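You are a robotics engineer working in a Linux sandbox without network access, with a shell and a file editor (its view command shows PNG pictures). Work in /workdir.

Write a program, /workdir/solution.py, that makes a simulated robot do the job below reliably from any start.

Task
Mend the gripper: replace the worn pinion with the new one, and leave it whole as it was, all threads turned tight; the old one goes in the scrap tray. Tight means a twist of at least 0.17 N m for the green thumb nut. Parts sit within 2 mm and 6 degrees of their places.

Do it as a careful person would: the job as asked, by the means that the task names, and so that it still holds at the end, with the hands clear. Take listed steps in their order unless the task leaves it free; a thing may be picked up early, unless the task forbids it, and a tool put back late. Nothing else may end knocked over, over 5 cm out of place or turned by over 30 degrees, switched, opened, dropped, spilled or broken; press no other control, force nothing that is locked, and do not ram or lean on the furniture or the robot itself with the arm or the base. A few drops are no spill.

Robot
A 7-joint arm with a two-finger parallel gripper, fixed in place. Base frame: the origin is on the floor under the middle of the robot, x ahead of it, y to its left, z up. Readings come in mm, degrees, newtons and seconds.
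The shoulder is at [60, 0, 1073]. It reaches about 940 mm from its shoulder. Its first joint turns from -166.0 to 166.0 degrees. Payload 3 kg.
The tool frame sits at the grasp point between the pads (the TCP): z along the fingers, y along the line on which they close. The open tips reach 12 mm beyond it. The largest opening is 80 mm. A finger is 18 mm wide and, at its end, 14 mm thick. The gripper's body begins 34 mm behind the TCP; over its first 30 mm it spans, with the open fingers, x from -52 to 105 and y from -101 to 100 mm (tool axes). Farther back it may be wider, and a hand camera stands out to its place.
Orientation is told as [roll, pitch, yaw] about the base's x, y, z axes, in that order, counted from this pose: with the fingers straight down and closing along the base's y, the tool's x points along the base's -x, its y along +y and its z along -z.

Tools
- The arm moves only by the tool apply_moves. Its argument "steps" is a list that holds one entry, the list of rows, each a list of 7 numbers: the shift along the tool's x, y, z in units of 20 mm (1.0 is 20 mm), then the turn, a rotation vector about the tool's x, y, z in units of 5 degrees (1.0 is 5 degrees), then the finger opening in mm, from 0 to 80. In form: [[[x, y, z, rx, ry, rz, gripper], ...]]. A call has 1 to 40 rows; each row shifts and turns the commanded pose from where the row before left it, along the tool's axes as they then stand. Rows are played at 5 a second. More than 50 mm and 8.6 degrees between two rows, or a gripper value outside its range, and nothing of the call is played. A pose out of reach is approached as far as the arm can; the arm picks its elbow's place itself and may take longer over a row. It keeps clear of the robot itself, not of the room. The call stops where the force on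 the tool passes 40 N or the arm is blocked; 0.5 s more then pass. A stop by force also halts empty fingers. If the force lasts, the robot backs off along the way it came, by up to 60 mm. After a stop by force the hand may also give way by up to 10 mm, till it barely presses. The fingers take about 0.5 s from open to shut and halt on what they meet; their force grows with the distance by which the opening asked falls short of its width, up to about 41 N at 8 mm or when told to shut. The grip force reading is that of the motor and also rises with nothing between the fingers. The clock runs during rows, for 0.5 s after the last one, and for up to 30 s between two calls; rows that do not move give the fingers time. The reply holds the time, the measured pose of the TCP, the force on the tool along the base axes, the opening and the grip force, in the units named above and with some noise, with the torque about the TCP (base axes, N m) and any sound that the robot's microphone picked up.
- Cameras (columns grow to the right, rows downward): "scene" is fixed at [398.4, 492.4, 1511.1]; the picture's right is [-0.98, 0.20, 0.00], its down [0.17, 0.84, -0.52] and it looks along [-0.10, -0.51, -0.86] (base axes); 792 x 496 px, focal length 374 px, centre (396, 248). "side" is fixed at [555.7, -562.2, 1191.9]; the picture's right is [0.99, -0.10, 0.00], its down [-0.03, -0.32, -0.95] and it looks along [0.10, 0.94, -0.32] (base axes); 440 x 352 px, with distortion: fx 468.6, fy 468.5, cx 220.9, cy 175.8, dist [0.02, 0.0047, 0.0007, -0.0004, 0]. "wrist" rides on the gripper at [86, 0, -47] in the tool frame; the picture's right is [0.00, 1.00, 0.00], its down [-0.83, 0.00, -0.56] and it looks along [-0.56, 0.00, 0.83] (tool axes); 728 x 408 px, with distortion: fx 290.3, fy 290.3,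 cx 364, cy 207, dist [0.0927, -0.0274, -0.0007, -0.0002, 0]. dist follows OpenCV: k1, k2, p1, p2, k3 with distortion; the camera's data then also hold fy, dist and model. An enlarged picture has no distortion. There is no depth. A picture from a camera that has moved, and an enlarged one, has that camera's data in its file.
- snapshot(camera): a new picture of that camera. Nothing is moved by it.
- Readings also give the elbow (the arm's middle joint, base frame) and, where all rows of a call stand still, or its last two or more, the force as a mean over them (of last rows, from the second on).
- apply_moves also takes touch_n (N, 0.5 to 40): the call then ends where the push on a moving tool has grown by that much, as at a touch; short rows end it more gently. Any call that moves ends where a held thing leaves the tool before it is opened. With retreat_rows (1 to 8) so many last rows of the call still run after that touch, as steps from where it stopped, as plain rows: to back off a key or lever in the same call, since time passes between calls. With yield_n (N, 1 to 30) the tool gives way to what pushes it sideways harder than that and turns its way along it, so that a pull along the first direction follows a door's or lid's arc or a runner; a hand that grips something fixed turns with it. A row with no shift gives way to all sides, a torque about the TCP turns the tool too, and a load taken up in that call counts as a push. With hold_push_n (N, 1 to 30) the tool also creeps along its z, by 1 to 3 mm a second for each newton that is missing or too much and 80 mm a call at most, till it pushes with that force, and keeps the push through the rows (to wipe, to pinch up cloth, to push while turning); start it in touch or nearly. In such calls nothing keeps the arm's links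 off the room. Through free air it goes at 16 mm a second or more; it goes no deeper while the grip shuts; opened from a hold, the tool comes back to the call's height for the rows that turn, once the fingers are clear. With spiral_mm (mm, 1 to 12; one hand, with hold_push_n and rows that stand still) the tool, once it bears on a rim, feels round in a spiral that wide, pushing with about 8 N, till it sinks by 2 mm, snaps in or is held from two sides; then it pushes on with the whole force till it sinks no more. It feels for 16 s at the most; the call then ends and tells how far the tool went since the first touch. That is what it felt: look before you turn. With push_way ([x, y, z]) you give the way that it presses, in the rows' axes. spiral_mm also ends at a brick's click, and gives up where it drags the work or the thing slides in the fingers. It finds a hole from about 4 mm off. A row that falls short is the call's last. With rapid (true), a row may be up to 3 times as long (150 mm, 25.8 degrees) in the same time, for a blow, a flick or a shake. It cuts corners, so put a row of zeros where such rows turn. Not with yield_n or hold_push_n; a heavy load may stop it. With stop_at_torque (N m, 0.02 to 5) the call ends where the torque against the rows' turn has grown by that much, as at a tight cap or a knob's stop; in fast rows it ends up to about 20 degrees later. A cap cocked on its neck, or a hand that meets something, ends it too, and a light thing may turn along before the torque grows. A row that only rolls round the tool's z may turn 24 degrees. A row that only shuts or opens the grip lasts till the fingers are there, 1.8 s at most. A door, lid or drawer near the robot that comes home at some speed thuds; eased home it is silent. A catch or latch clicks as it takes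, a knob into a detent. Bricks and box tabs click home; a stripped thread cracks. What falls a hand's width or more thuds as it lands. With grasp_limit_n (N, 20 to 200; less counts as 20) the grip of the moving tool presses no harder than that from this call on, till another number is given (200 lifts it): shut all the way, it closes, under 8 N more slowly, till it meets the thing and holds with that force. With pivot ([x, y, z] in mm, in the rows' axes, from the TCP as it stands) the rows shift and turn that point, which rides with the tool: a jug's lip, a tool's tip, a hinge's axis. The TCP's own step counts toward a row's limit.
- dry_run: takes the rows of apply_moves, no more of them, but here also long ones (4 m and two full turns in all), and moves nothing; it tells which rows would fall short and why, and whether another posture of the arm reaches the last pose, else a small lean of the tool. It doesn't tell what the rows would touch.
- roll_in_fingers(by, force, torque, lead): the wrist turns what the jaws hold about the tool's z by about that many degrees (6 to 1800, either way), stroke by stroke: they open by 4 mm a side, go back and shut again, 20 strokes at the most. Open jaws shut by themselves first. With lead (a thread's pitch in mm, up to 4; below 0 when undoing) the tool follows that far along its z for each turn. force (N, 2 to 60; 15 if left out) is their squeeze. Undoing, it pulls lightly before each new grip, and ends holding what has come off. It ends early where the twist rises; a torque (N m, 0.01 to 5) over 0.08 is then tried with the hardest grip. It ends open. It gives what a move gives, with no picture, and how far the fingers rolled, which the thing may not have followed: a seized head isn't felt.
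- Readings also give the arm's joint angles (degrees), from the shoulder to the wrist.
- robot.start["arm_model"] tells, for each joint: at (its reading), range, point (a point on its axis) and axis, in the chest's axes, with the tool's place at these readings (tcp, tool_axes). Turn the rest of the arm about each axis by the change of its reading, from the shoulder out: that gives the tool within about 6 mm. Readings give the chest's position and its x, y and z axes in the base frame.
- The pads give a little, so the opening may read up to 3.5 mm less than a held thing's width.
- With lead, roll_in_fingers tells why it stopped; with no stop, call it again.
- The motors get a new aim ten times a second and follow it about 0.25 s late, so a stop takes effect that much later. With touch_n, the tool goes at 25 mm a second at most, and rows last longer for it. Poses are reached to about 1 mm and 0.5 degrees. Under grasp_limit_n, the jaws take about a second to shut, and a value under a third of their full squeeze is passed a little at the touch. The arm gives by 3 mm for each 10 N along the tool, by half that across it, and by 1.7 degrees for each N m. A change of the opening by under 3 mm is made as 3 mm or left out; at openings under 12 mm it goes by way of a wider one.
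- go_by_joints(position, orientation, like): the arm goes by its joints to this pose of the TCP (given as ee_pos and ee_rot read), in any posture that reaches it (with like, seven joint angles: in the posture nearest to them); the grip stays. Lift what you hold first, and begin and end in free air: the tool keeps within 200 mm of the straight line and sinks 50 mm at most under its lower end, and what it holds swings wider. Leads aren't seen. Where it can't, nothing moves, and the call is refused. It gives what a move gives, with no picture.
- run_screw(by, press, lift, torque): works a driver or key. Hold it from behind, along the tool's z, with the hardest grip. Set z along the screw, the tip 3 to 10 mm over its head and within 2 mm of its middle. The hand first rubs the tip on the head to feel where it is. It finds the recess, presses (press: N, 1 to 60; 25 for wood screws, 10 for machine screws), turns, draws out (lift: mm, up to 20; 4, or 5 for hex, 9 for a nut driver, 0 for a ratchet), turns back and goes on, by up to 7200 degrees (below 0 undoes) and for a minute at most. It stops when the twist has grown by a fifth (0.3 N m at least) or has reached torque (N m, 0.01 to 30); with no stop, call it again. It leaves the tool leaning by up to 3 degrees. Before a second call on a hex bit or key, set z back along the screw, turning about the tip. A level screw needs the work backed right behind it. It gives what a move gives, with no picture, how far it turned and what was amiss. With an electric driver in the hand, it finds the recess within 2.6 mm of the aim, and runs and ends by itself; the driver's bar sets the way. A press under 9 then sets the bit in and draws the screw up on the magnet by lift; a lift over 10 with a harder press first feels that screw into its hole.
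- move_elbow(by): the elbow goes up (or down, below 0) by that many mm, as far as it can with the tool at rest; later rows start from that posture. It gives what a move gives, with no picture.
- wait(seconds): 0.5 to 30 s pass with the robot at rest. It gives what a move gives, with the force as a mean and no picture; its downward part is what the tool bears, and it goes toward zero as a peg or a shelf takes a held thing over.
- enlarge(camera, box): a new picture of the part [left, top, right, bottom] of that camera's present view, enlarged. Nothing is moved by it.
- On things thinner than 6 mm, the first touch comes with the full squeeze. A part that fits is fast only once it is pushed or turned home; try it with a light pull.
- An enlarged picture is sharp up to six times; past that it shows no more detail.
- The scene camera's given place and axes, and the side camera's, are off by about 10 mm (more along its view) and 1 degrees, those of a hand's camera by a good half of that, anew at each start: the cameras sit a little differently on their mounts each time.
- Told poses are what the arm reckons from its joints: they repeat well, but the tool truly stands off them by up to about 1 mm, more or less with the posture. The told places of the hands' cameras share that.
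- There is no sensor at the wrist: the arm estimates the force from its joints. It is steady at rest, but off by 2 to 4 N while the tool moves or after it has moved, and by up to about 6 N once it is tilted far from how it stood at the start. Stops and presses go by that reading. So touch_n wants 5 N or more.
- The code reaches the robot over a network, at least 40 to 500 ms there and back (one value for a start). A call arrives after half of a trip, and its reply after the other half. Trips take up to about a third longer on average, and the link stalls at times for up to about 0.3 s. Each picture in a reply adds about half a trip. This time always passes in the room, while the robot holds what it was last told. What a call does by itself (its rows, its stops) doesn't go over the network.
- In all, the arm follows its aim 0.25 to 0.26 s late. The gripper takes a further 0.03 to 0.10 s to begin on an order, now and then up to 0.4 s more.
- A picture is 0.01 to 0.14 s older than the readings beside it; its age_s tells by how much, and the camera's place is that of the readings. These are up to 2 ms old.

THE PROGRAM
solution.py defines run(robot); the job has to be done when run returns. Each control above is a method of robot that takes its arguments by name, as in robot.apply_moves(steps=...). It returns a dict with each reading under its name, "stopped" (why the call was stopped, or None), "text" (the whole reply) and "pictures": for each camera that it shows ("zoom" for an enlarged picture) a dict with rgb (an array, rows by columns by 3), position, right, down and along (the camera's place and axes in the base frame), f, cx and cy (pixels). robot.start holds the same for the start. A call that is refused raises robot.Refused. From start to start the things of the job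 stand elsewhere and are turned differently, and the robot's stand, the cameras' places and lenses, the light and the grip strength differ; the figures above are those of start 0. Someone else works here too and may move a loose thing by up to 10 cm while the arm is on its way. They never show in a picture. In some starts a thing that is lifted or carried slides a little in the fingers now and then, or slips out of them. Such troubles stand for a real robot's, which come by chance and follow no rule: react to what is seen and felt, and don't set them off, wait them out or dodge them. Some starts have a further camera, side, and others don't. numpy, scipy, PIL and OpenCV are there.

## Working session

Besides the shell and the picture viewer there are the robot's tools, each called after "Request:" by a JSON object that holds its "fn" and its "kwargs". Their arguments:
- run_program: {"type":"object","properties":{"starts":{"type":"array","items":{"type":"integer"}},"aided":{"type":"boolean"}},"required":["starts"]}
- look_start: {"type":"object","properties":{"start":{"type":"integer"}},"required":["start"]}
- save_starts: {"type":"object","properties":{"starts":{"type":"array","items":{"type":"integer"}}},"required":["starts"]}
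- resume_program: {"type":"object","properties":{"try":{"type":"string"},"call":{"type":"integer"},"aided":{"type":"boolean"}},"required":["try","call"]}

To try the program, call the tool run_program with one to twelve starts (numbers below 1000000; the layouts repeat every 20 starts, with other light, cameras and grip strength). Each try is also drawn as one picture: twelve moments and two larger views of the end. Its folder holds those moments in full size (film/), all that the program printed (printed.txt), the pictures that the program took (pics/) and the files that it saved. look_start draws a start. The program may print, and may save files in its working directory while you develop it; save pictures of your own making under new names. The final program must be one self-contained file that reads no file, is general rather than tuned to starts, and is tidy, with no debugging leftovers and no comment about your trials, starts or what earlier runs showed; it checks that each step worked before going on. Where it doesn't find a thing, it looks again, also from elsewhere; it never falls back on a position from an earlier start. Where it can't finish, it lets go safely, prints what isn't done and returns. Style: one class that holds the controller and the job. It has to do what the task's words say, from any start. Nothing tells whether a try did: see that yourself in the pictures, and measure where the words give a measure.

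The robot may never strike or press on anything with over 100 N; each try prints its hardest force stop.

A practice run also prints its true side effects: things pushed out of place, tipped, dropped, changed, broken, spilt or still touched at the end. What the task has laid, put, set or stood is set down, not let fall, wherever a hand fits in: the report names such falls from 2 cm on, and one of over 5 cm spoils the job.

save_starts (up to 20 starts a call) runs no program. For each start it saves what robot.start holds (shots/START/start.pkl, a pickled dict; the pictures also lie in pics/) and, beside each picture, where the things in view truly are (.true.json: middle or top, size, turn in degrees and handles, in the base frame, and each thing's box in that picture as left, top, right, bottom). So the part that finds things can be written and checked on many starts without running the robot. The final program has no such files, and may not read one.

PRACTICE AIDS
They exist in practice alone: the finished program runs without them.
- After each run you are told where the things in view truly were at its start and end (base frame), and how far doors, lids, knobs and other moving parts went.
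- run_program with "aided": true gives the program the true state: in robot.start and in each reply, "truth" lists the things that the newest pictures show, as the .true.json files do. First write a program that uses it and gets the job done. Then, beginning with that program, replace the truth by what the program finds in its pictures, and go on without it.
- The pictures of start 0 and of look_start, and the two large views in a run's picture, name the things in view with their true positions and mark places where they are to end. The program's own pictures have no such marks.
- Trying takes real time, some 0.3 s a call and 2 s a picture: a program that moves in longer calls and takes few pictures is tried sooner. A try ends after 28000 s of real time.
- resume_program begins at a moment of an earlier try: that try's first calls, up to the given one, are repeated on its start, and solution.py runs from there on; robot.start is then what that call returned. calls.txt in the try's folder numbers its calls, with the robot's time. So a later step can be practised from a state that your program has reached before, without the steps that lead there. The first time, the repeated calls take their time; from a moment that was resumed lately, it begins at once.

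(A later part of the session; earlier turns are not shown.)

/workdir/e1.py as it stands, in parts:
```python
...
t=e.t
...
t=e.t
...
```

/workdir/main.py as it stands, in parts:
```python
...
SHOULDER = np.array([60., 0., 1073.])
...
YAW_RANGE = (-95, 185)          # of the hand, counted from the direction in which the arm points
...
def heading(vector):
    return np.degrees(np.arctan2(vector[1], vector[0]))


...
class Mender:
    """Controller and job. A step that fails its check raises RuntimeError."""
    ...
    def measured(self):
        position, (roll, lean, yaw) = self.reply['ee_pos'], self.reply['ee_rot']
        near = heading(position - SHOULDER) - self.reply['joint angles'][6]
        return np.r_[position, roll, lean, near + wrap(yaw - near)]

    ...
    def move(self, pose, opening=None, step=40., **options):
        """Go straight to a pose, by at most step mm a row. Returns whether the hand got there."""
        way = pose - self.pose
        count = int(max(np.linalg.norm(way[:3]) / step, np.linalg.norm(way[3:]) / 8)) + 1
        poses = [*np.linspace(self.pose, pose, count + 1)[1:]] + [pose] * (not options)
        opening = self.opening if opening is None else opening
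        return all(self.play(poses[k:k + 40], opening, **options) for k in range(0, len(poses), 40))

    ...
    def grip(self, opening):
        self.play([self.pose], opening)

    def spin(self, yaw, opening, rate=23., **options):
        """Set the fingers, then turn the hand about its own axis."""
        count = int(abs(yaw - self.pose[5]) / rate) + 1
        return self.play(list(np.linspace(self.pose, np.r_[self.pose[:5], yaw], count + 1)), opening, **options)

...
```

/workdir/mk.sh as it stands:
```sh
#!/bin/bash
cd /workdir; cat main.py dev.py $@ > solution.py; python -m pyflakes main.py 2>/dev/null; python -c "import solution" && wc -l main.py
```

Request:
{"fn": "run_program", "kwargs": {"starts": [4000,4001,4002,4003,4004,4005,4006,4007,4008,4009], "aided": false}}

```text
start 4000: the program ran to its end; ended at 691 s after 359 calls; force stops 0; side effects: none; picture: runs/040_start4000/film.png
truly, at the start (base frame, mm): gripper jaw middle [752.0, 327.0, 811.0], turned -45.0 degrees; gripper jaw middle [726.0, 331.0, 811.0], turned 135.0 degrees; pinion middle [619.0, 256.0, 731.0], turned 42.0 degrees; gripper bridge middle [739.0, 329.0, 810.0], turned -45.0 degrees; green thumb nut middle [705.0, 295.0, 822.0], turned -45.0 degrees; green thumb nut middle [773.0, 363.0, 822.0], turned -45.0 degrees; worn pinion middle [739.0, 329.0, 789.0], turned -45.0 degrees; scrap top [909.0, 187.0, 724.0], turned -45.0 degrees
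truly, at the end (base frame, mm): gripper jaw middle [752.0, 327.0, 811.0], turned -45.0 degrees; gripper jaw middle [726.0, 331.0, 811.0], turned 135.0 degrees; pinion middle [739.0, 329.0, 789.0], turned 109.0 degrees; gripper bridge middle [740.0, 329.0, 810.0], turned -45.0 degrees; green thumb nut middle [705.0, 295.0, 822.0], turned 31.0 degrees; green thumb nut middle [773.0, 363.0, 822.0], turned -21.0 degrees; worn pinion middle [904.0, 201.0, 735.0], turned -170.0 degrees; scrap top [910.0, 188.0, 724.0], turned -45.0 degrees; gripper leaflet middle [935.0, 566.0, 853.0], turned -61.0 degrees; scrap tray middle [910.0, 188.0, 734.0], turned -45.0 degrees
The gripper is mended.

start 4001: the program ran to its end; ended at 913 s after 471 calls; force stops 1, the hardest at 40 N; side effects: none; picture: runs/040_start4001/film.png
truly, at the start (base frame, mm): gripper jaw middle [575.0, 221.0, 811.0], turned -45.0 degrees; gripper jaw middle [549.0, 225.0, 811.0], turned 135.0 degrees; pinion middle [436.0, 186.0, 731.0], turned 126.0 degrees; gripper bridge middle [562.0, 223.0, 810.0], turned -45.0 degrees; green thumb nut middle [528.0, 189.0, 822.0], turned -45.0 degrees; green thumb nut middle [596.0, 257.0, 822.0], turned -45.0 degrees; worn pinion middle [562.0, 223.0, 789.0], turned -45.0 degrees; scrap top [513.0, 98.0, 724.0], turned 95.0 degrees; scrap tray middle [513.0, 98.0, 734.0], turned 95.0 degrees
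truly, at the end (base frame, mm): gripper jaw middle [576.0, 221.0, 811.0], turned -45.0 degrees; gripper jaw middle [549.0, 224.0, 811.0], turned 135.0 degrees; pinion middle [562.0, 223.0, 789.0], turned -150.0 degrees; gripper bridge middle [562.0, 223.0, 810.0], turned -45.0 degrees; green thumb nut middle [528.0, 189.0, 822.0], turned 157.0 degrees; green thumb nut middle [596.0, 257.0, 822.0], turned 37.0 degrees; worn pinion middle [516.0, 89.0, 735.0], turned -136.0 degrees; scrap top [513.0, 98.0, 724.0], turned 95.0 degrees; scrap tray middle [513.0, 98.0, 734.0], turned 95.0 degrees; gripper leaflet middle [873.0, 372.0, 853.0], turned -54.0 degrees
Trouble with the far nut: the hand met something.
The gripper is mended.

start 4002: the program ran to its end; ended at 811 s after 361 calls; force stops 0; side effects: none; picture: runs/040_start4002/film.png
truly, at the start (base frame, mm): gripper jaw middle [563.0, -251.0, 811.0], turned -90.0 degrees; gripper jaw middle [547.0, -229.0, 811.0], turned 90.0 degrees; pinion middle [648.0, -331.0, 731.0], turned -71.0 degrees; gripper bridge middle [555.0, -240.0, 810.0], turned -90.0 degrees; green thumb nut middle [507.0, -240.0, 822.0], turned -90.0 degrees; green thumb nut middle [603.0, -240.0, 822.0], turned -90.0 degrees; worn pinion middle [555.0, -240.0, 789.0], turned -90.0 degrees; scrap top [435.0, -198.0, 724.0], turned 36.0 degrees; scrap tray middle [435.0, -198.0, 734.0], turned 36.0 degrees
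truly, at the end (base frame, mm): gripper jaw middle [563.0, -251.0, 811.0], turned -90.0 degrees; gripper jaw middle [547.0, -229.0, 811.0], turned 90.0 degrees; pinion middle [555.0, -240.0, 789.0], turned -90.0 degrees; gripper bridge middle [555.0, -241.0, 810.0], turned -90.0 degrees; green thumb nut middle [507.0, -240.0, 822.0], turned -56.0 degrees; green thumb nut middle [603.0, -240.0, 822.0], turned -59.0 degrees; worn pinion middle [432.0, -200.0, 735.0], turned -56.0 degrees; scrap top [435.0, -198.0, 724.0], turned 36.0 degrees; scrap tray middle [435.0, -198.0, 734.0], turned 36.0 degrees; gripper leaflet middle [875.0, -261.0, 853.0], turned -98.0 degrees
The gripper is mended.

start 4003: the program ran to its end; ended at 712 s after 351 calls; force stops 0; side effects: none; picture: runs/040_start4003/film.png
truly, at the start (base frame, mm): gripper jaw middle [575.0, 362.0, 811.0], turned -45.0 degrees; gripper jaw middle [549.0, 366.0, 811.0], turned 135.0 degrees; pinion middle [514.0, 511.0, 731.0], turned 136.0 degrees; brass collar middle [562.0, 364.0, 804.0], turned -45.0 degrees; gripper bridge middle [562.0, 364.0, 810.0], turned -45.0 degrees; green thumb nut middle [528.0, 330.0, 822.0], turned -45.0 degrees; green thumb nut middle [596.0, 398.0, 822.0], turned -45.0 degrees; worn pinion middle [562.0, 364.0, 789.0], turned -45.0 degrees; scrap top [493.0, 251.0, 724.0], turned 3.0 degrees; scrap tray middle [493.0, 251.0, 734.0], turned 3.0 degrees
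truly, at the end (base frame, mm): gripper jaw middle [575.0, 362.0, 811.0], turned -45.0 degrees; gripper jaw middle [549.0, 366.0, 811.0], turned 135.0 degrees; pinion middle [562.0, 364.0, 789.0], turned -148.0 degrees; brass collar middle [562.0, 364.0, 804.0], turned -38.0 degrees; gripper bridge middle [563.0, 364.0, 810.0], turned -45.0 degrees; green thumb nut middle [528.0, 330.0, 822.0], turned -12.0 degrees; green thumb nut middle [596.0, 398.0, 822.0], turned 161.0 degrees; worn pinion middle [495.0, 251.0, 735.0], turned -84.0 degrees; scrap top [493.0, 251.0, 724.0], turned 3.0 degrees; gripper leaflet middle [648.0, 599.0, 853.0], turned -45.0 degrees; scrap tray middle [493.0, 251.0, 734.0], turned 3.0 degrees
The gripper is mended.

start 4004: the program ran to its end; ended at 721 s after 360 calls; force stops 0; side effects: none; picture: runs/040_start4004/film.png
truly, at the start (base frame, mm): gripper jaw middle [646.0, 220.0, 811.0], turned -45.0 degrees; gripper jaw middle [620.0, 225.0, 811.0], turned 135.0 degrees; pinion middle [746.0, 169.0, 731.0], turned 63.0 degrees; gripper bridge middle [633.0, 223.0, 810.0], turned -45.0 degrees; green thumb nut middle [599.0, 189.0, 822.0], turned -45.0 degrees; green thumb nut middle [667.0, 257.0, 822.0], turned -45.0 degrees; worn pinion middle [633.0, 223.0, 789.0], turned -45.0 degrees; scrap top [803.0, 81.0, 724.0], turned -45.0 degrees; scrap tray middle [803.0, 81.0, 734.0], turned -45.0 degrees
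truly, at the end (base frame, mm): gripper jaw middle [646.0, 220.0, 811.0], turned -45.0 degrees; gripper jaw middle [620.0, 225.0, 811.0], turned 135.0 degrees; pinion middle [633.0, 223.0, 789.0], turned 83.0 degrees; gripper bridge middle [633.0, 223.0, 810.0], turned -45.0 degrees; green thumb nut middle [599.0, 189.0, 822.0], turned -21.0 degrees; green thumb nut middle [667.0, 257.0, 822.0], turned -23.0 degrees; worn pinion middle [808.0, 81.0, 735.0], turned -109.0 degrees; scrap top [803.0, 81.0, 724.0], turned -45.0 degrees; scrap tray middle [803.0, 81.0, 734.0], turned -45.0 degrees; gripper leaflet middle [923.0, 399.0, 853.0], turned -26.0 degrees
The gripper is mended.

start 4005: the program ran to its end; ended at 678 s after 352 calls; force stops 0; side effects: none; picture: runs/040_start4005/film.png
truly, at the start (base frame, mm): gripper jaw middle [611.0, 397.0, 811.0], turned -45.0 degrees; gripper jaw middle [584.0, 402.0, 811.0], turned 135.0 degrees; pinion middle [610.0, 190.0, 731.0], turned 158.0 degrees; brass collar middle [598.0, 400.0, 804.0], turned -45.0 degrees; gripper bridge middle [598.0, 400.0, 810.0], turned -45.0 degrees; green thumb nut middle [564.0, 366.0, 822.0], turned -45.0 degrees; green thumb nut middle [631.0, 433.0, 822.0], turned -45.0 degrees; worn pinion middle [598.0, 400.0, 789.0], turned -45.0 degrees; scrap top [767.0, 258.0, 724.0], turned -45.0 degrees
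truly, at the end (base frame, mm): gripper jaw middle [611.0, 397.0, 811.0], turned -45.0 degrees; gripper jaw middle [584.0, 402.0, 811.0], turned 135.0 degrees; pinion middle [597.0, 399.0, 789.0], turned -121.0 degrees; brass collar middle [597.0, 399.0, 804.0], turned -12.0 degrees; gripper bridge middle [597.0, 400.0, 810.0], turned -45.0 degrees; green thumb nut middle [564.0, 366.0, 822.0], turned -4.0 degrees; green thumb nut middle [631.0, 433.0, 822.0], turned -22.0 degrees; worn pinion middle [771.0, 256.0, 735.0], turned -113.0 degrees; scrap top [767.0, 258.0, 724.0], turned -45.0 degrees; gripper leaflet middle [701.0, 566.0, 853.0], turned -40.0 degrees; scrap tray middle [767.0, 258.0, 734.0], turned -45.0 degrees
The gripper is mended.

start 4006: the program ran to its end; ended at 860 s after 393 calls; force stops 0; side effects: none; picture: runs/040_start4006/film.png
truly, at the start (base frame, mm): gripper jaw middle [575.0, 433.0, 811.0], turned -45.0 degrees; gripper jaw middle [549.0, 437.0, 811.0], turned 135.0 degrees; pinion middle [316.0, 413.0, 731.0], turned 52.0 degrees; gripper bridge middle [562.0, 435.0, 810.0], turned -45.0 degrees; green thumb nut middle [528.0, 401.0, 822.0], turned -45.0 degrees; green thumb nut middle [596.0, 469.0, 822.0], turned -45.0 degrees; worn pinion middle [562.0, 435.0, 789.0], turned -45.0 degrees; scrap top [666.0, 357.0, 724.0], turned 136.0 degrees; USB cable connector middle [629.0, 17.0, 723.0], turned -135.0 degrees; USB cable connector middle [704.0, 25.0, 723.0], turned 45.0 degrees; USB cable middle [707.0, 15.0, 722.0]
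truly, at the end (base frame, mm): gripper jaw middle [575.0, 433.0, 811.0], turned -45.0 degrees; gripper jaw middle [549.0, 437.0, 811.0], turned 135.0 degrees; pinion middle [562.0, 435.0, 789.0], turned 33.0 degrees; gripper bridge middle [562.0, 435.0, 810.0], turned -44.0 degrees; green thumb nut middle [528.0, 401.0, 822.0], turned -19.0 degrees; green thumb nut middle [596.0, 469.0, 822.0], turned 1.0 degrees; worn pinion middle [672.0, 344.0, 735.0], turned -89.0 degrees; scrap top [666.0, 356.0, 724.0], turned 136.0 degrees; gripper leaflet middle [776.0, 481.0, 853.0], turned -45.0 degrees; scrap tray middle [666.0, 356.0, 734.0], turned 136.0 degrees
The gripper is mended.

start 4007: the program ran to its end; ended at 768 s after 368 calls; force stops 0; side effects: none; picture: runs/040_start4007/film.png
truly, at the start (base frame, mm): gripper jaw middle [540.0, 327.0, 811.0], turned -45.0 degrees; gripper jaw middle [513.0, 331.0, 811.0], turned 135.0 degrees; pinion middle [254.0, 351.0, 731.0], turned -21.0 degrees; gripper bridge middle [527.0, 329.0, 810.0], turned -45.0 degrees; green thumb nut middle [493.0, 295.0, 822.0], turned -45.0 degrees; green thumb nut middle [561.0, 363.0, 822.0], turned -45.0 degrees; worn pinion middle [527.0, 329.0, 789.0], turned -45.0 degrees; scrap top [399.0, 257.0, 724.0], turned -97.0 degrees; scrap tray middle [399.0, 257.0, 734.0], turned -97.0 degrees
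truly, at the end (base frame, mm): gripper jaw middle [540.0, 327.0, 811.0], turned -45.0 degrees; gripper jaw middle [513.0, 331.0, 811.0], turned 135.0 degrees; pinion middle [527.0, 329.0, 789.0], turned 58.0 degrees; gripper bridge middle [527.0, 329.0, 810.0], turned -45.0 degrees; green thumb nut middle [493.0, 295.0, 822.0], turned 44.0 degrees; green thumb nut middle [561.0, 363.0, 822.0], turned -16.0 degrees; worn pinion middle [399.0, 258.0, 735.0], turned -15.0 degrees; scrap top [399.0, 257.0, 724.0], turned -97.0 degrees; scrap tray middle [399.0, 257.0, 734.0], turned -97.0 degrees; gripper leaflet middle [792.0, 459.0, 853.0], turned -42.0 degrees
The gripper is mended.

start 4008: the program ran to its end; ended at 679 s after 359 calls; force stops 0; side effects: none; picture: runs/040_start4008/film.png
truly, at the start (base frame, mm): gripper jaw middle [611.0, 256.0, 811.0], turned -45.0 degrees; gripper jaw middle [584.0, 261.0, 811.0], turned 135.0 degrees; pinion middle [379.0, 297.0, 731.0], turned 8.0 degrees; gripper bridge middle [597.0, 258.0, 810.0], turned -45.0 degrees; green thumb nut middle [564.0, 224.0, 822.0], turned -45.0 degrees; green thumb nut middle [631.0, 292.0, 822.0], turned -45.0 degrees; worn pinion middle [597.0, 258.0, 789.0], turned -45.0 degrees; scrap top [521.0, 178.0, 727.0], turned -162.0 degrees; scrap tray middle [520.0, 177.0, 737.0], turned -162.0 degrees
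truly, at the end (base frame, mm): gripper jaw middle [611.0, 256.0, 811.0], turned -45.0 degrees; gripper jaw middle [584.0, 261.0, 811.0], turned 135.0 degrees; pinion middle [598.0, 258.0, 789.0], turned 109.0 degrees; gripper bridge middle [598.0, 258.0, 810.0], turned -45.0 degrees; green thumb nut middle [564.0, 224.0, 822.0], turned 7.0 degrees; green thumb nut middle [631.0, 292.0, 822.0], turned -22.0 degrees; worn pinion middle [507.0, 172.0, 737.0], turned -93.0 degrees; scrap top [521.0, 178.0, 727.0], turned -162.0 degrees; gripper leaflet middle [730.0, 461.0, 853.0], turned -25.0 degrees; scrap tray middle [521.0, 177.0, 737.0], turned -162.0 degrees
The gripper is mended.

start 4009: the program ran to its end; ended at 735 s after 355 calls; force stops 0; side effects: none; picture: runs/040_start4009/film.png
truly, at the start (base frame, mm): gripper jaw middle [575.0, 291.0, 811.0], turned -45.0 degrees; gripper jaw middle [549.0, 296.0, 811.0], turned 135.0 degrees; pinion middle [520.0, 459.0, 731.0], turned 164.0 degrees; brass collar middle [562.0, 294.0, 804.0], turned -45.0 degrees; gripper bridge middle [562.0, 294.0, 810.0], turned -45.0 degrees; green thumb nut middle [528.0, 260.0, 822.0], turned -45.0 degrees; green thumb nut middle [596.0, 328.0, 822.0], turned -45.0 degrees; worn pinion middle [562.0, 294.0, 789.0], turned -45.0 degrees; scrap top [732.0, 152.0, 724.0], turned -45.0 degrees
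truly, at the end (base frame, mm): gripper jaw middle [575.0, 291.0, 811.0], turned -45.0 degrees; gripper jaw middle [549.0, 296.0, 811.0], turned 135.0 degrees; pinion middle [562.0, 294.0, 789.0], turned -98.0 degrees; brass collar middle [562.0, 294.0, 804.0], turned -47.0 degrees; gripper bridge middle [562.0, 293.0, 810.0], turned -46.0 degrees; green thumb nut middle [528.0, 260.0, 822.0], turned -2.0 degrees; green thumb nut middle [596.0, 328.0, 822.0], turned 135.0 degrees; worn pinion middle [737.0, 150.0, 735.0], turned -49.0 degrees; scrap top [732.0, 152.0, 724.0], turned -45.0 degrees; gripper leaflet middle [699.0, 537.0, 853.0], turned -31.0 degrees; scrap tray middle [732.0, 152.0, 734.0], turned -45.0 degrees
The gripper is mended.
```

```bash
cd /workdir; ls runs/040_start4001 | head; ls runs/040_start4001/pics | wc -l; grep -n -i -E 'force|stop' runs/040_start4001/calls.txt | head -5 | cut -c1-200; sed -n '1,3p;300,306p' runs/040_start4001/calls.txt | cut -c1-200
```

```text
calls.txt
film
film.png
pics
printed.txt
solution.py
110
1 1.5 s apply_moves
2 3.5 s apply_moves
3 3.6 s snapshot
300 562.0 s apply_moves
301 563.0 s apply_moves
302 564.1 s apply_moves
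303 567.5 s apply_moves
304 568.4 s apply_moves
305 569.4 s apply_moves
306 570.9 s apply_moves
```

```bash
cd /workdir; python3 - <<'E'
L=[l.split() for l in open('runs/040_start4001/calls.txt')]
print(' '.join(f"{l[0]}{'S' if l[3]=='snapshot' else 'E'}" for l in L if l[3] in('snapshot','enlarge')))
E
ls runs/040_start4001/film | tr '\n' ' '; ls runs/040_start4001/pics | grep png | tr '\n' ' '
```

```text
3S 5S 7S 9S 11S 13E 15E 17E 19E 21E 23E 25E 27E 29E 34E 68E 107E 122E 137E 151E 160E 162E 165E 170E 174E 182E 184E 193E 202E 211E 214E 220E 225E 232E 234E 238E 243E 251E 254E 259E 263E 314E 317E 322E 326E 367E 400E 407E 412E 416E 466E 468E
00_0s.png 01_44s.png 02_82s.png 03_104s.png 04_153s.png 05_216s.png 06_300s.png 07_418s.png 08_573s.png 09_674s.png 10_790s.png 11_913s.png 000_scene.png 000_side.png 000_wrist.png 003_wrist.png 006_wrist.png 008_wrist.png 011_wrist.png 013_wrist.png 015_zoom.png 018_zoom.png 020_zoom.png 022_zoom.png 025_zoom.png 027_zoom.png 029_zoom.png 032_zoom.png 034_zoom.png 041_zoom.png 088_zoom.png 136_zoom.png 153_zoom.png 169_zoom.png 185_zoom.png 195_zoom.png 197_zoom.png 200_zoom.png 205_zoom.png 210_zoom.png 219_zoom.png 221_zoom.png 230_zoom.png 240_zoom.png 249_zoom.png 252_zoom.png 259_zoom.png 264_zoom.png 272_zoom.png 274_zoom.png 278_zoom.png 283_zoom.png 292_zoom.png 295_zoom.png 300_zoom.png 305_zoom.png 360_zoom.png 363_zoom.png 368_zoom.png 372_zoom.png 416_zoom.png 451_zoom.png 458_zoom.png 464_zoom.png 468_zoom.png 520_zoom.png 522_zoom.png 
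```

View /workdir/runs/040_start4001/film.png

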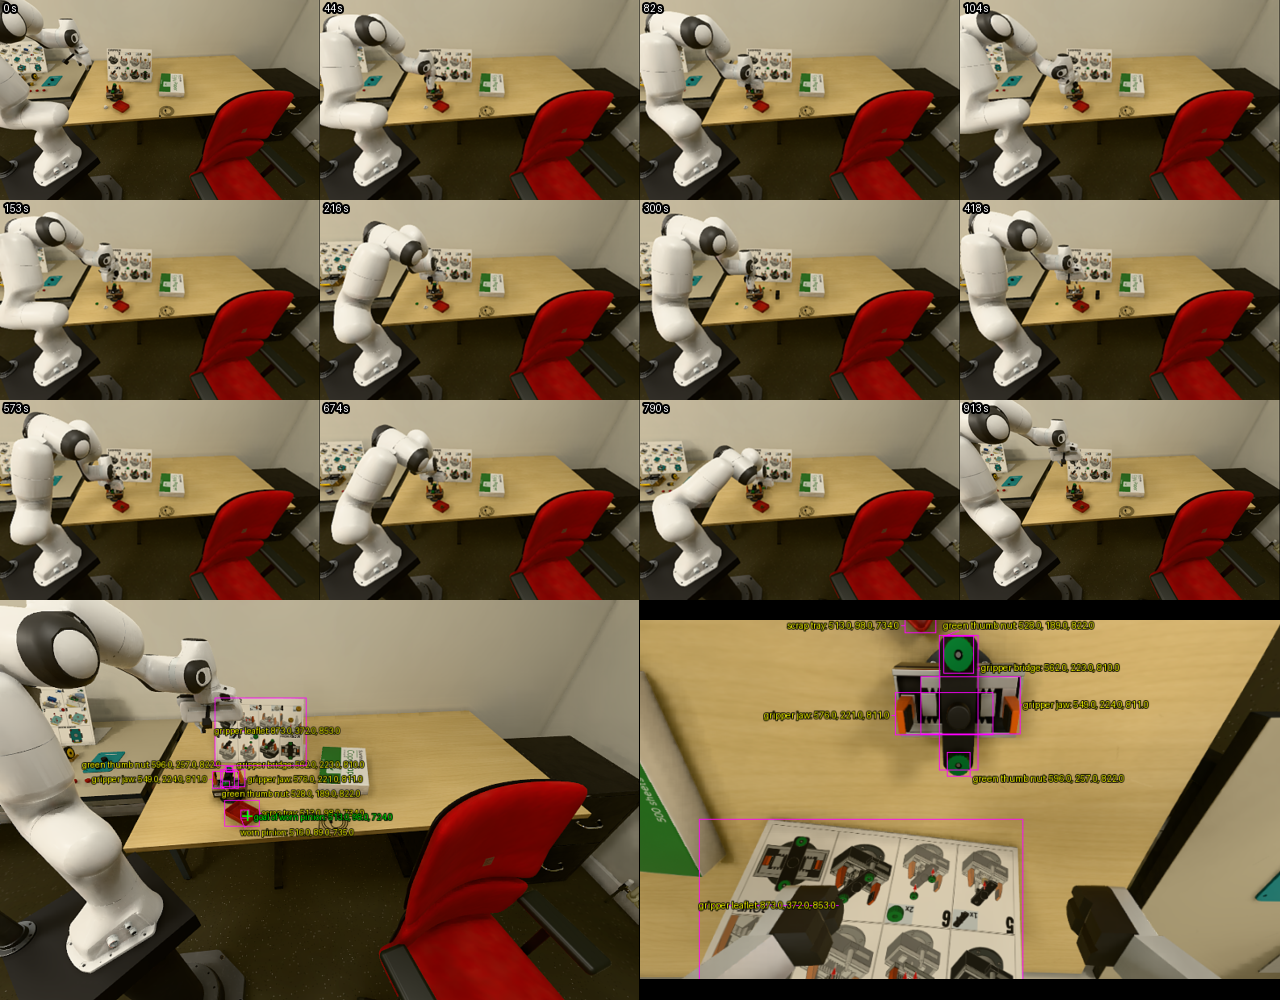

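```bash
cd /workdir; sed -n '352,367p' runs/040_start4001/calls.txt | cut -d' ' -f1-2 | tr '\n' ';'; ./mk.sh
```

```text
352 661.3;353 664.7;354 668.4;355 669.2;356 670.2;357 673.7;358 677.4;359 678.9;360 679.9;361 683.3;362 685.7;363 686.7;364 688.8;365 689.9;366 692.1;367 692.3;1303 main.py
```

Request:
{"fn": "run_program", "kwargs": {"starts": [4001], "aided": true}}

```text
start 4001: the program ran to its end; ended at 700 s after 359 calls; force stops 0; side effects: none; picture: runs/041_start4001/film.png
truly, at the start (base frame, mm): gripper jaw middle [575.0, 221.0, 811.0], turned -45.0 degrees; gripper jaw middle [549.0, 225.0, 811.0], turned 135.0 degrees; pinion middle [436.0, 186.0, 731.0], turned 126.0 degrees; gripper bridge middle [562.0, 223.0, 810.0], turned -45.0 degrees; green thumb nut middle [528.0, 189.0, 822.0], turned -45.0 degrees; green thumb nut middle [596.0, 257.0, 822.0], turned -45.0 degrees; worn pinion middle [562.0, 223.0, 789.0], turned -45.0 degrees; scrap top [513.0, 98.0, 724.0], turned 95.0 degrees; scrap tray middle [513.0, 98.0, 734.0], turned 95.0 degrees
truly, at the end (base frame, mm): gripper jaw middle [575.0, 221.0, 811.0], turned -45.0 degrees; gripper jaw middle [549.0, 225.0, 811.0], turned 135.0 degrees; pinion middle [562.0, 223.0, 789.0], turned -149.0 degrees; gripper bridge middle [562.0, 222.0, 810.0], turned -45.0 degrees; green thumb nut middle [528.0, 189.0, 822.0], turned 158.0 degrees; green thumb nut middle [596.0, 257.0, 822.0], turned 8.0 degrees; worn pinion middle [517.0, 88.0, 735.0], turned -136.0 degrees; scrap top [513.0, 98.0, 724.0], turned 95.0 degrees; scrap tray middle [513.0, 98.0, 734.0], turned 95.0 degrees; gripper leaflet middle [873.0, 372.0, 853.0], turned -54.0 degrees
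The gripper is mended.
END calls 359 t 700 cpu 28
```

```bash
cd /workdir; cat > solution.py <<'E'
def run(robot):
    print(robot.start['text'])
    print([(t['name'], t.get('centre'), t.get('yaw'), t.get('tilt')) for t in robot.start.get('truth', []) if 'nut' in t['name']])
E
n=$(grep -n '== screw_on far' runs/041_start4001/log.txt | cut -d: -f1); tail -n +$n runs/041_start4001/log.txt | grep -E 'spin<' | sed -E 's/ [0-9]+s / /; s/spin<//; s/\[-?0.[0-9] -?0.[0-9] /[/' | cut -c1-125 | sed -n '1,24p'
```

```text
#308 screw_on [48.5 -1.1 114.8] [-150.0] F[-0.5 0.4 1.1] Mz0.1 w32.7 g0 J[-18 39 45 115 -41 42 -158] 
#309 screw_on [48.2 1.3 114.4] [-68.6] F[-4.4 3.5 0.7] Mz0.03 w22.8 g35 J[32 28 -6 118 5 34 91] 
#312 screw_on [48.3 -1.4 114.9] [-149.9] F[0.4 0.7 0.3] Mz0.04 w32.7 g0 J[-17 39 44 115 -40 43 -159] 
#313 screw_on [48.2 1.1 113.8] [-68.9] F[-1.9 2.8 0.2] Mz-0.05 w23.1 g35 J[33 28 -7 118 6 34 90] 
#316 screw_on [48.4 -1.0 114.0] [-150.0] F[-0.3 -0.6 0.5] Mz0.05 w33.0 g0 J[-16 38 43 115 -39 42 -159] 
#317 screw_on [48.4 1.5 112.9] [-68.8] F[-3.3 4.0 1.1] Mz0.12 w22.5 g35 J[34 29 -8 118 7 34 90] 
#320 screw_on [48.2 -0.8 113.0] [-149.7] F[0.7 -0.7 0.8] Mz-0.11 w32.7 g0 J[-16 38 43 115 -39 42 -160] 
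#321 screw_on [48.1 1.0 112.1] [-68.8] F[-3.7 3.8 0.2] Mz0.04 w22.5 g35 J[34 29 -8 117 7 34 90] 
#324 screw_on [47.9 -0.7 112.7] [-150.0] F[0.9 -0.8 0.3] Mz-0.02 w32.7 g0 J[-16 38 42 115 -39 42 -159] 
#325 screw_on [48.1 0.8 111.9] [-68.6] F[-2.3 2.1 0.4] Mz0.01 w22.8 g35 J[34 29 -9 117 7 34 90] 
#328 screw_on [48.3 -0.2 111.2] [-149.9] F[0.0 -0.6 0.2] Mz0.05 w33.0 g0 J[-16 38 42 115 -39 41 -159] 
#329 screw_on [48.3 1.1 110.7] [-68.7] F[-4.1 2.9 1.2] Mz0.06 w22.8 g35 J[34 29 -9 117 7 34 90] 
#332 screw_on [48.1 -0.3 111.6] [-149.8] F[-0.5 -0.5 0.3] Mz0.09 w33.0 g0 J[-16 38 42 115 -39 42 -159] 
#333 screw_on [47.4 -0.8 110.6] [-68.3] F[0.1 -3.4 0.2] Mz0.25 w22.8 g35 J[34 29 -9 118 7 34 89] 
#336 screw_on [47.9 -0.5 110.9] [-150.4] F[-0.8 -1.3 -0.8] Mz0.05 w32.7 g0 J[-16 38 42 115 -39 41 -159] 
#337 screw_on [47.2 -0.7 110.3] [-68.3] F[1.1 -1.5 -0.7] Mz0.35 w22.8 g35 J[34 29 -9 118 8 34 89] 
#340 screw_on [47.9 -0.7 110.6] [-150.1] F[0.9 -0.9 -0.6] Mz-0.08 w32.7 g0 J[-16 38 42 115 -39 41 -159] 
#343 tighten [48.4 0.1 110.6] [169.9] F[0.3 4.6 0.1] Mz0.25 w22.5 g35 J[-9 35 35 116 -32 39 -123] 
#346 tighten [48.2 0.1 110.6] [164.6] F[0.3 -0.4 1.7] Mz0.0 w22.8 g35 J[-8 35 34 116 -31 38 -119] stopped in row 4: the torqu
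#349 tighten [47.9 -0.1 110.4] [140.9] F[-1.0 -2.3 0.4] Mz0.02 w22.5 g35 J[-4 33 30 116 -27 37 -98] stopped in row 9: the tor
#350 tighten [47.9 0.6 110.4] [121.3] F[0.6 0.2 -0.4] Mz0.05 w22.8 g35 J[-1 32 27 117 -23 36 -80] 
```

Request:
{"fn": "resume_program", "kwargs": {"try": "040_start4001", "call": 362, "aided": true}}

```text
start 4001: the program ran to its end; ended at 686 s after 0 calls; force stops 1, the hardest at 40 N; side effects: gr nut1 is still touched; picture: runs/042_start4001/film.png
truly, at the start (base frame, mm): gripper jaw middle [575.0, 221.0, 811.0], turned -45.0 degrees; gripper jaw middle [549.0, 225.0, 811.0], turned 135.0 degrees; pinion middle [436.0, 186.0, 731.0], turned 126.0 degrees; gripper bridge middle [562.0, 223.0, 810.0], turned -45.0 degrees; green thumb nut middle [528.0, 189.0, 822.0], turned -45.0 degrees; green thumb nut middle [596.0, 257.0, 822.0], turned -45.0 degrees; worn pinion middle [562.0, 223.0, 789.0], turned -45.0 degrees; scrap top [513.0, 98.0, 724.0], turned 95.0 degrees; scrap tray middle [513.0, 98.0, 734.0], turned 95.0 degrees
truly, at the end (base frame, mm): gripper jaw middle [576.0, 221.0, 811.0], turned -45.0 degrees; gripper jaw middle [549.0, 224.0, 811.0], turned 135.0 degrees; pinion middle [562.0, 223.0, 789.0], turned -150.0 degrees; gripper bridge middle [562.0, 223.0, 810.0], turned -45.0 degrees; green thumb nut middle [528.0, 189.0, 822.0], turned 157.0 degrees; green thumb nut middle [596.0, 257.0, 822.0], turned 8.0 degrees; worn pinion middle [516.0, 89.0, 735.0], turned -136.0 degrees; scrap top [513.0, 98.0, 724.0], turned 95.0 degrees; scrap tray middle [513.0, 98.0, 734.0], turned 95.0 degrees; gripper leaflet middle [873.0, 372.0, 853.0], turned -54.0 degrees
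t: 685.7
ee_pos: [595.8, 256.4, 830.2]
ee_rot: [0.1, -0.3, 98.1]
contact_force: [-0.6, -1.0, 1.0]
moment: [0.05, -0.27, 0.18]
grip_width: 23.1
finger_force: 34.8
joint angles: [-4.3, 33.1, 29.8, 116.5, -26.2, 37.0, -55.3]
elbow: [295.1, 23.9, 1298.9]
joints allow a turn about the tool's z of: [230.0, -170.0]
chest position: [0.1, -0.1, 1073.1]
chest axes: [[1.0, 0.0, 0.0], [0.0, 1.0, 0.0], [0.0, 0.0, 1.0]]
stops so far: 1, the hardest at 40 N
stopped in row 8: the force on the tool passed its limit at 40 N (the readings are from after the stop); the commanded pose is now the measured one
[('green thumb nut', [528.0, 189.0, 822.0], 157.0, 0), ('green thumb nut', [596.0, 257.0, 822.0], 8.0, 0)]
```

```bash
cd /workdir; cat main.py > solution.py; cat >> solution.py <<'E'

def run(robot):
    m = Mender(robot); p = m.pose.copy(); p[:2] = 596, 256.7; p[3:5] = 0
    end, start = heading(p[:3] - SHOULDER) + np.array(YAW_RANGE) + [1, -1]
    m.grip(33)
    def trial(rate, z=0, **o):
        m.move(np.r_[p[:2], p[2] + z, 0, 0, m.pose[5]]); m.spin(start, 33); t = m.reply['t']
        try: m.spin(end, 0, rate, **o)
        except RuntimeError: pass
        r = m.reply; s = r['stopped'] or '-'; out = f"{start - m.measured()[5]:.0f}{'T' if 'torque' in s else '-' if s == '-' else 'F'}({r['t'] - t:.1f}s)"
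        m.grip(33); return out
    for rate in (23, 12):
        for n in (10, 15, 20, 28): print('rate', rate, 'touch', n, *[trial(rate, touch_n=n) for _ in range(3)])
        for q in (.2, .3, .4): print('rate', rate, 'torque', q, *[trial(rate, stop_at_torque=q) for _ in range(3)])
    for rate in (23, 12):
        for q in (.2, .3): print('air rate', rate, 'torque', q, *[trial(rate, 40, stop_at_torque=q) for _ in range(3)])
        for n in (6, 10): print('air rate', rate, 'touch', n, *[trial(rate, 40, touch_n=n) for _ in range(2)])
E
```

```text
(no output)
```

Request:
{"fn": "resume_program", "kwargs": {"try": "040_start4001", "call": 362, "aided": true}}

```text
start 4001: the program crashed; ended at 686 s after 0 calls; force stops 1, the hardest at 40 N; side effects: gr nut1 is still touched; picture: runs/043_start4001/film.png
truly, at the start (base frame, mm): gripper jaw middle [575.0, 221.0, 811.0], turned -45.0 degrees; gripper jaw middle [549.0, 225.0, 811.0], turned 135.0 degrees; pinion middle [436.0, 186.0, 731.0], turned 126.0 degrees; gripper bridge middle [562.0, 223.0, 810.0], turned -45.0 degrees; green thumb nut middle [528.0, 189.0, 822.0], turned -45.0 degrees; green thumb nut middle [596.0, 257.0, 822.0], turned -45.0 degrees; worn pinion middle [562.0, 223.0, 789.0], turned -45.0 degrees; scrap top [513.0, 98.0, 724.0], turned 95.0 degrees; scrap tray middle [513.0, 98.0, 734.0], turned 95.0 degrees
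truly, at the end (base frame, mm): gripper jaw middle [576.0, 221.0, 811.0], turned -45.0 degrees; gripper jaw middle [549.0, 224.0, 811.0], turned 135.0 degrees; pinion middle [562.0, 223.0, 789.0], turned -150.0 degrees; brass collar middle [562.0, 223.0, 804.0], turned -49.0 degrees; gripper bridge middle [562.0, 223.0, 810.0], turned -45.0 degrees; green thumb nut middle [528.0, 189.0, 822.0], turned 157.0 degrees; green thumb nut middle [596.0, 257.0, 822.0], turned 8.0 degrees; worn pinion middle [516.0, 89.0, 735.0], turned -136.0 degrees; scrap top [513.0, 98.0, 724.0], turned 95.0 degrees; scrap tray middle [513.0, 98.0, 734.0], turned 95.0 degrees; gripper leaflet middle [873.0, 372.0, 853.0], turned -54.0 degrees
Traceback (most recent call last):
  File "solution.py", line 1306, in run
    m = Mender(robot); p = m.pose.copy(); p[:2] = 596, 256.7; p[3:5] = 0
  File "solution.py", line 162, in __init__
    self.lens = robot.start['pictures']['wrist']
                ~~~~~~~~~~~~~~~~~~~~~~~^^^^^^^^^
KeyError: 'wrist'
```

```bash
cd /workdir; sed -i "s/^    m = Mender(robot); p = m.pose.copy()/    robot.start['pictures'] = robot.snapshot(camera='wrist')['pictures']; m = Mender(robot); p = m.pose.copy()/" solution.py
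```

```text
(no output)
```

Request:
{"fn": "resume_program", "kwargs": {"try": "040_start4001", "call": 362}}

```text
start 4001: the program ran to its end; ended at 1216 s after 250 calls; force stops 2, the hardest at 40 N; side effects: none; picture: runs/044_start4001/film.png
truly, at the start (base frame, mm): gripper jaw middle [575.0, 221.0, 811.0], turned -45.0 degrees; gripper jaw middle [549.0, 225.0, 811.0], turned 135.0 degrees; pinion middle [436.0, 186.0, 731.0], turned 126.0 degrees; gripper bridge middle [562.0, 223.0, 810.0], turned -45.0 degrees; green thumb nut middle [528.0, 189.0, 822.0], turned -45.0 degrees; green thumb nut middle [596.0, 257.0, 822.0], turned -45.0 degrees; worn pinion middle [562.0, 223.0, 789.0], turned -45.0 degrees; scrap top [513.0, 98.0, 724.0], turned 95.0 degrees; scrap tray middle [513.0, 98.0, 734.0], turned 95.0 degrees
truly, at the end (base frame, mm): gripper jaw middle [576.0, 221.0, 811.0], turned -45.0 degrees; gripper jaw middle [549.0, 224.0, 811.0], turned 135.0 degrees; pinion middle [562.0, 223.0, 789.0], turned -150.0 degrees; brass collar middle [562.0, 223.0, 804.0], turned -49.0 degrees; gripper bridge middle [562.0, 223.0, 810.0], turned -45.0 degrees; green thumb nut middle [528.0, 189.0, 822.0], turned 157.0 degrees; green thumb nut middle [596.0, 257.0, 822.0], turned -10.0 degrees; worn pinion middle [516.0, 89.0, 735.0], turned -136.0 degrees; scrap top [513.0, 98.0, 724.0], turned 95.0 degrees; scrap tray middle [513.0, 98.0, 734.0], turned 95.0 degrees; gripper leaflet middle [873.0, 372.0, 853.0], turned -54.0 degrees
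rate 23 touch 10 -0F(1.0s) 84F(2.2s) 99F(2.3s)
rate 23 touch 15 278-(3.7s) 278-(3.6s) 87F(2.2s)
rate 23 touch 20 278-(3.7s) 104F(2.3s) 0F(0.9s)
rate 23 touch 28 278-(3.6s) 278-(3.6s) 278-(3.6s)
rate 23 torque 0.2 25T(1.5s) -1T(1.3s) 5T(1.3s)
rate 23 torque 0.3 278-(4.8s) 20T(1.5s) 18T(1.4s)
rate 23 torque 0.4 278-(5.3s) 20T(1.5s) 23T(1.6s)
rate 12 touch 10 -0F(1.0s) 278-(5.9s) 278-(5.8s)
rate 12 touch 15 278-(5.9s) 278-(5.8s) 278-(5.9s)
rate 12 touch 20 278-(5.8s) 278-(5.8s) 278-(6.3s)
rate 12 touch 28 278-(5.8s) 278-(5.8s) 278-(5.9s)
rate 12 torque 0.2 0T(1.3s) 1T(1.3s) 1T(1.3s)
rate 12 torque 0.3 1T(1.3s) 208T(7.7s) 27T(2.2s)
rate 12 torque 0.4 3T(1.6s) 148T(5.8s) 34T(2.3s)
air rate 23 torque 0.2 279-(4.9s) 278-(3.6s) 279-(3.8s)
air rate 23 torque 0.3 279-(3.8s) 278-(3.6s) 279-(3.6s)
air rate 23 touch 6 279-(3.6s) 278-(3.7s)
air rate 23 touch 10 279-(3.6s) 278-(3.8s)
air rate 12 torque 0.2 31T(2.1s) 278-(5.8s) 259T(8.3s)
air rate 12 torque 0.3 278-(5.9s) 279-(5.8s) 279-(5.9s)
air rate 12 touch 6 279-(5.8s) 278-(5.9s)
air rate 12 touch 10 279-(5.8s) 278-(6.8s)
```

```bash
cd /workdir; wc -l main.py; grep -n "def \|^class " main.py; cat ed.py
```

```text
1303 main.py
46:def turn(yaw, lean=0., roll=0.):
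50:def tool_axes(pose):
54:def heading(vector):
58:def tilt(axes):
62:def wrap(angle, period=360):
66:def at_height(pose, z):
70:def corners(box, grown=0.):
74:def lattice(low, high, step):
78:def skin(boxes):
84:def filling(solids):
90:def paint(shape, hulls):
98:def fingers(opening):
104:def circle(radius, count, z=0., x=0.):
109:def lathe(*rings):
113:def outline(points, eye=1e9 * Z):
119:def washer(outer, inner):
149:class Mender:
152:    def __init__(self, robot):
167:        def part(name, kind, colour, seat, mounted=True):
180:    def measured(self):
185:    def play(self, poses, opening, **options):
219:    def move(self, pose, opening=None, step=40., **options):
227:    def feel(self, z, step=2., force=7):
231:    def grip(self, opening):
234:    def spin(self, yaw, opening, rate=23., **options):
239:    def travel(self, pose, opening=None, stay_high=False):
256:    def square_arm(self):
269:    def reachable(pose):
276:    def within_reach(self, *poses):
284:    def route(self, pose):
289:    def world(self, local):
292:    def local(self, points):
295:    def cell(self, points):
300:    def map_places(self, height):
304:    def footprint(self, points):
308:    def solids(self, parts):
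313:    def relief(self, without=None):
327:    def heights(self, without=None):
334:    def body(self, opening):
341:    def lowest(self, pose, body, heights):
346:    def clearance(self, pose, body, heights):
352:    def yaws(self, place):
355:    def best_option(self, options, heights, least, allowed=lambda option: True):
362:        def full_cost(option, body):
377:    def told_axes(picture):
380:    def aim(self, view):
386:    def look(self, target=None, radius=None):
413:    def project(view, points):
418:    def ray(view, pixel):
422:    def sample(self, view, image, points):
426:    def covered(self, view, solids):
432:    def finger_solids(view, grown):
435:    def unhidden(self, view):
443:    def tint(view):
448:    def mask(self, view, colour):
464:    def edges(self, view, part, place, axes):
478:    def match(self, view, part, place, axes, freedoms, band=1.):
504:    def shifts(ways, count):
508:    def twist(part, axis, degrees, band=1.):
513:    def shows(self, view, part, place, axes):
520:    def green_spots(self, view):
527:    def nut_pair(self, views):
551:    def set_frame(self, top, yaw):
560:    def over(self, local, yaw=0., lean=0.):
563:    def find_unit(self):
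586:    def take_overviews(self):
594:    def adjust(self, sightings, heights_known):
598:        def errors(guess):
606:    def calibrate(self):
645:    def chart(self):
673:    def largest(cells):
678:    def depth(cells):
682:    def find_tray(self, views):
694:    def floor(self, place):
697:    def note(self, part, place, axes):
702:    def patches(self, view, part):
708:    def candidates(self, part, least=.6):
729:    def look_down(self, target, radius, distance, without=None, yaw=None, slant=14):
748:    def shows_hub(self, view, place, axes):
754:    def inspect(self, part, place, axes):
768:    def evidence(self, view, part, target):
780:    def overlap(self, sight, solids):
788:    def fit_shape(self, sights, part, middle, seed):
796:        def placed(guess):
800:        def misfit(guess):
812:    def right_way_up(self, view, part, place, axes):
820:    def likeness(self, views, part, place, axes):
826:    def survey(self, part, target, spread):
861:    def locate(self, part):
876:    def look_at_seat(self, part):
891:    def jaw_places(self):
900:    def take(self, part, grip):
914:    def carried(self, pose):
919:    def check_hold(self):
931:    def release(self):
935:    def grasps(self, part):
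965:    def best_grasp(self, part):
970:        def allowed(grasp):
982:    def pick(self, part):
1009:    def raise_clear(self):
1013:    def pose_to_put(self, spots, least):
1034:    def put_down(self, pose, early):
1056:    def lay_aside(self):
1073:    def look_at_tray(self):
1085:    def scrap(self):
1105:    def stroke_ends(self, nut):
1108:    def reach_in(self, pose, opening):
1114:    def unscrew(self, nut):
1133:    def lift_off(self, part):
1139:    def remove(self, part):
1147:    def pose_on_seat(self, yaw):
1155:    def thread_on(self, yaw, short=0.):
1176:    def let_go_on_unit(self):
1182:    def screw_on(self, nut):
1203:    def tighten(self, nut, end):
1217:    def restore_jaws(self):
1232:    def fit(self, part):
1249:    def free_hand(self):
1257:    def persist(self, step, part):
1270:    def mend(self):
1291:    def withdraw(self):
1302:def run(robot):
import sys
class Ed:
    def __init__(s,f='main.py'): s.f=f; s.t=open(f).read()
    def r(s,a,b):
        assert s.t.count(a)==1,(s.t.count(a),a[:80]); s.t=s.t.replace(a,b)
    def fn(s,name,new):
        """replace a whole method"""
        import re
        m=re.search(r'^(    @staticmethod\n)?    def '+name+r'\(.*?(?=^    def |^    @|^    # ----|^def |\Z)',s.t,re.S|re.M); assert m,name
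        tail=m.group(0)[len(m.group(0).rstrip('\n')):]
        s.t=s.t[:m.start()]+(new.strip('\n')+tail if new.strip() else '')+s.t[m.end():]
    def w(s): open(s.f,'w').write(s.t)
```

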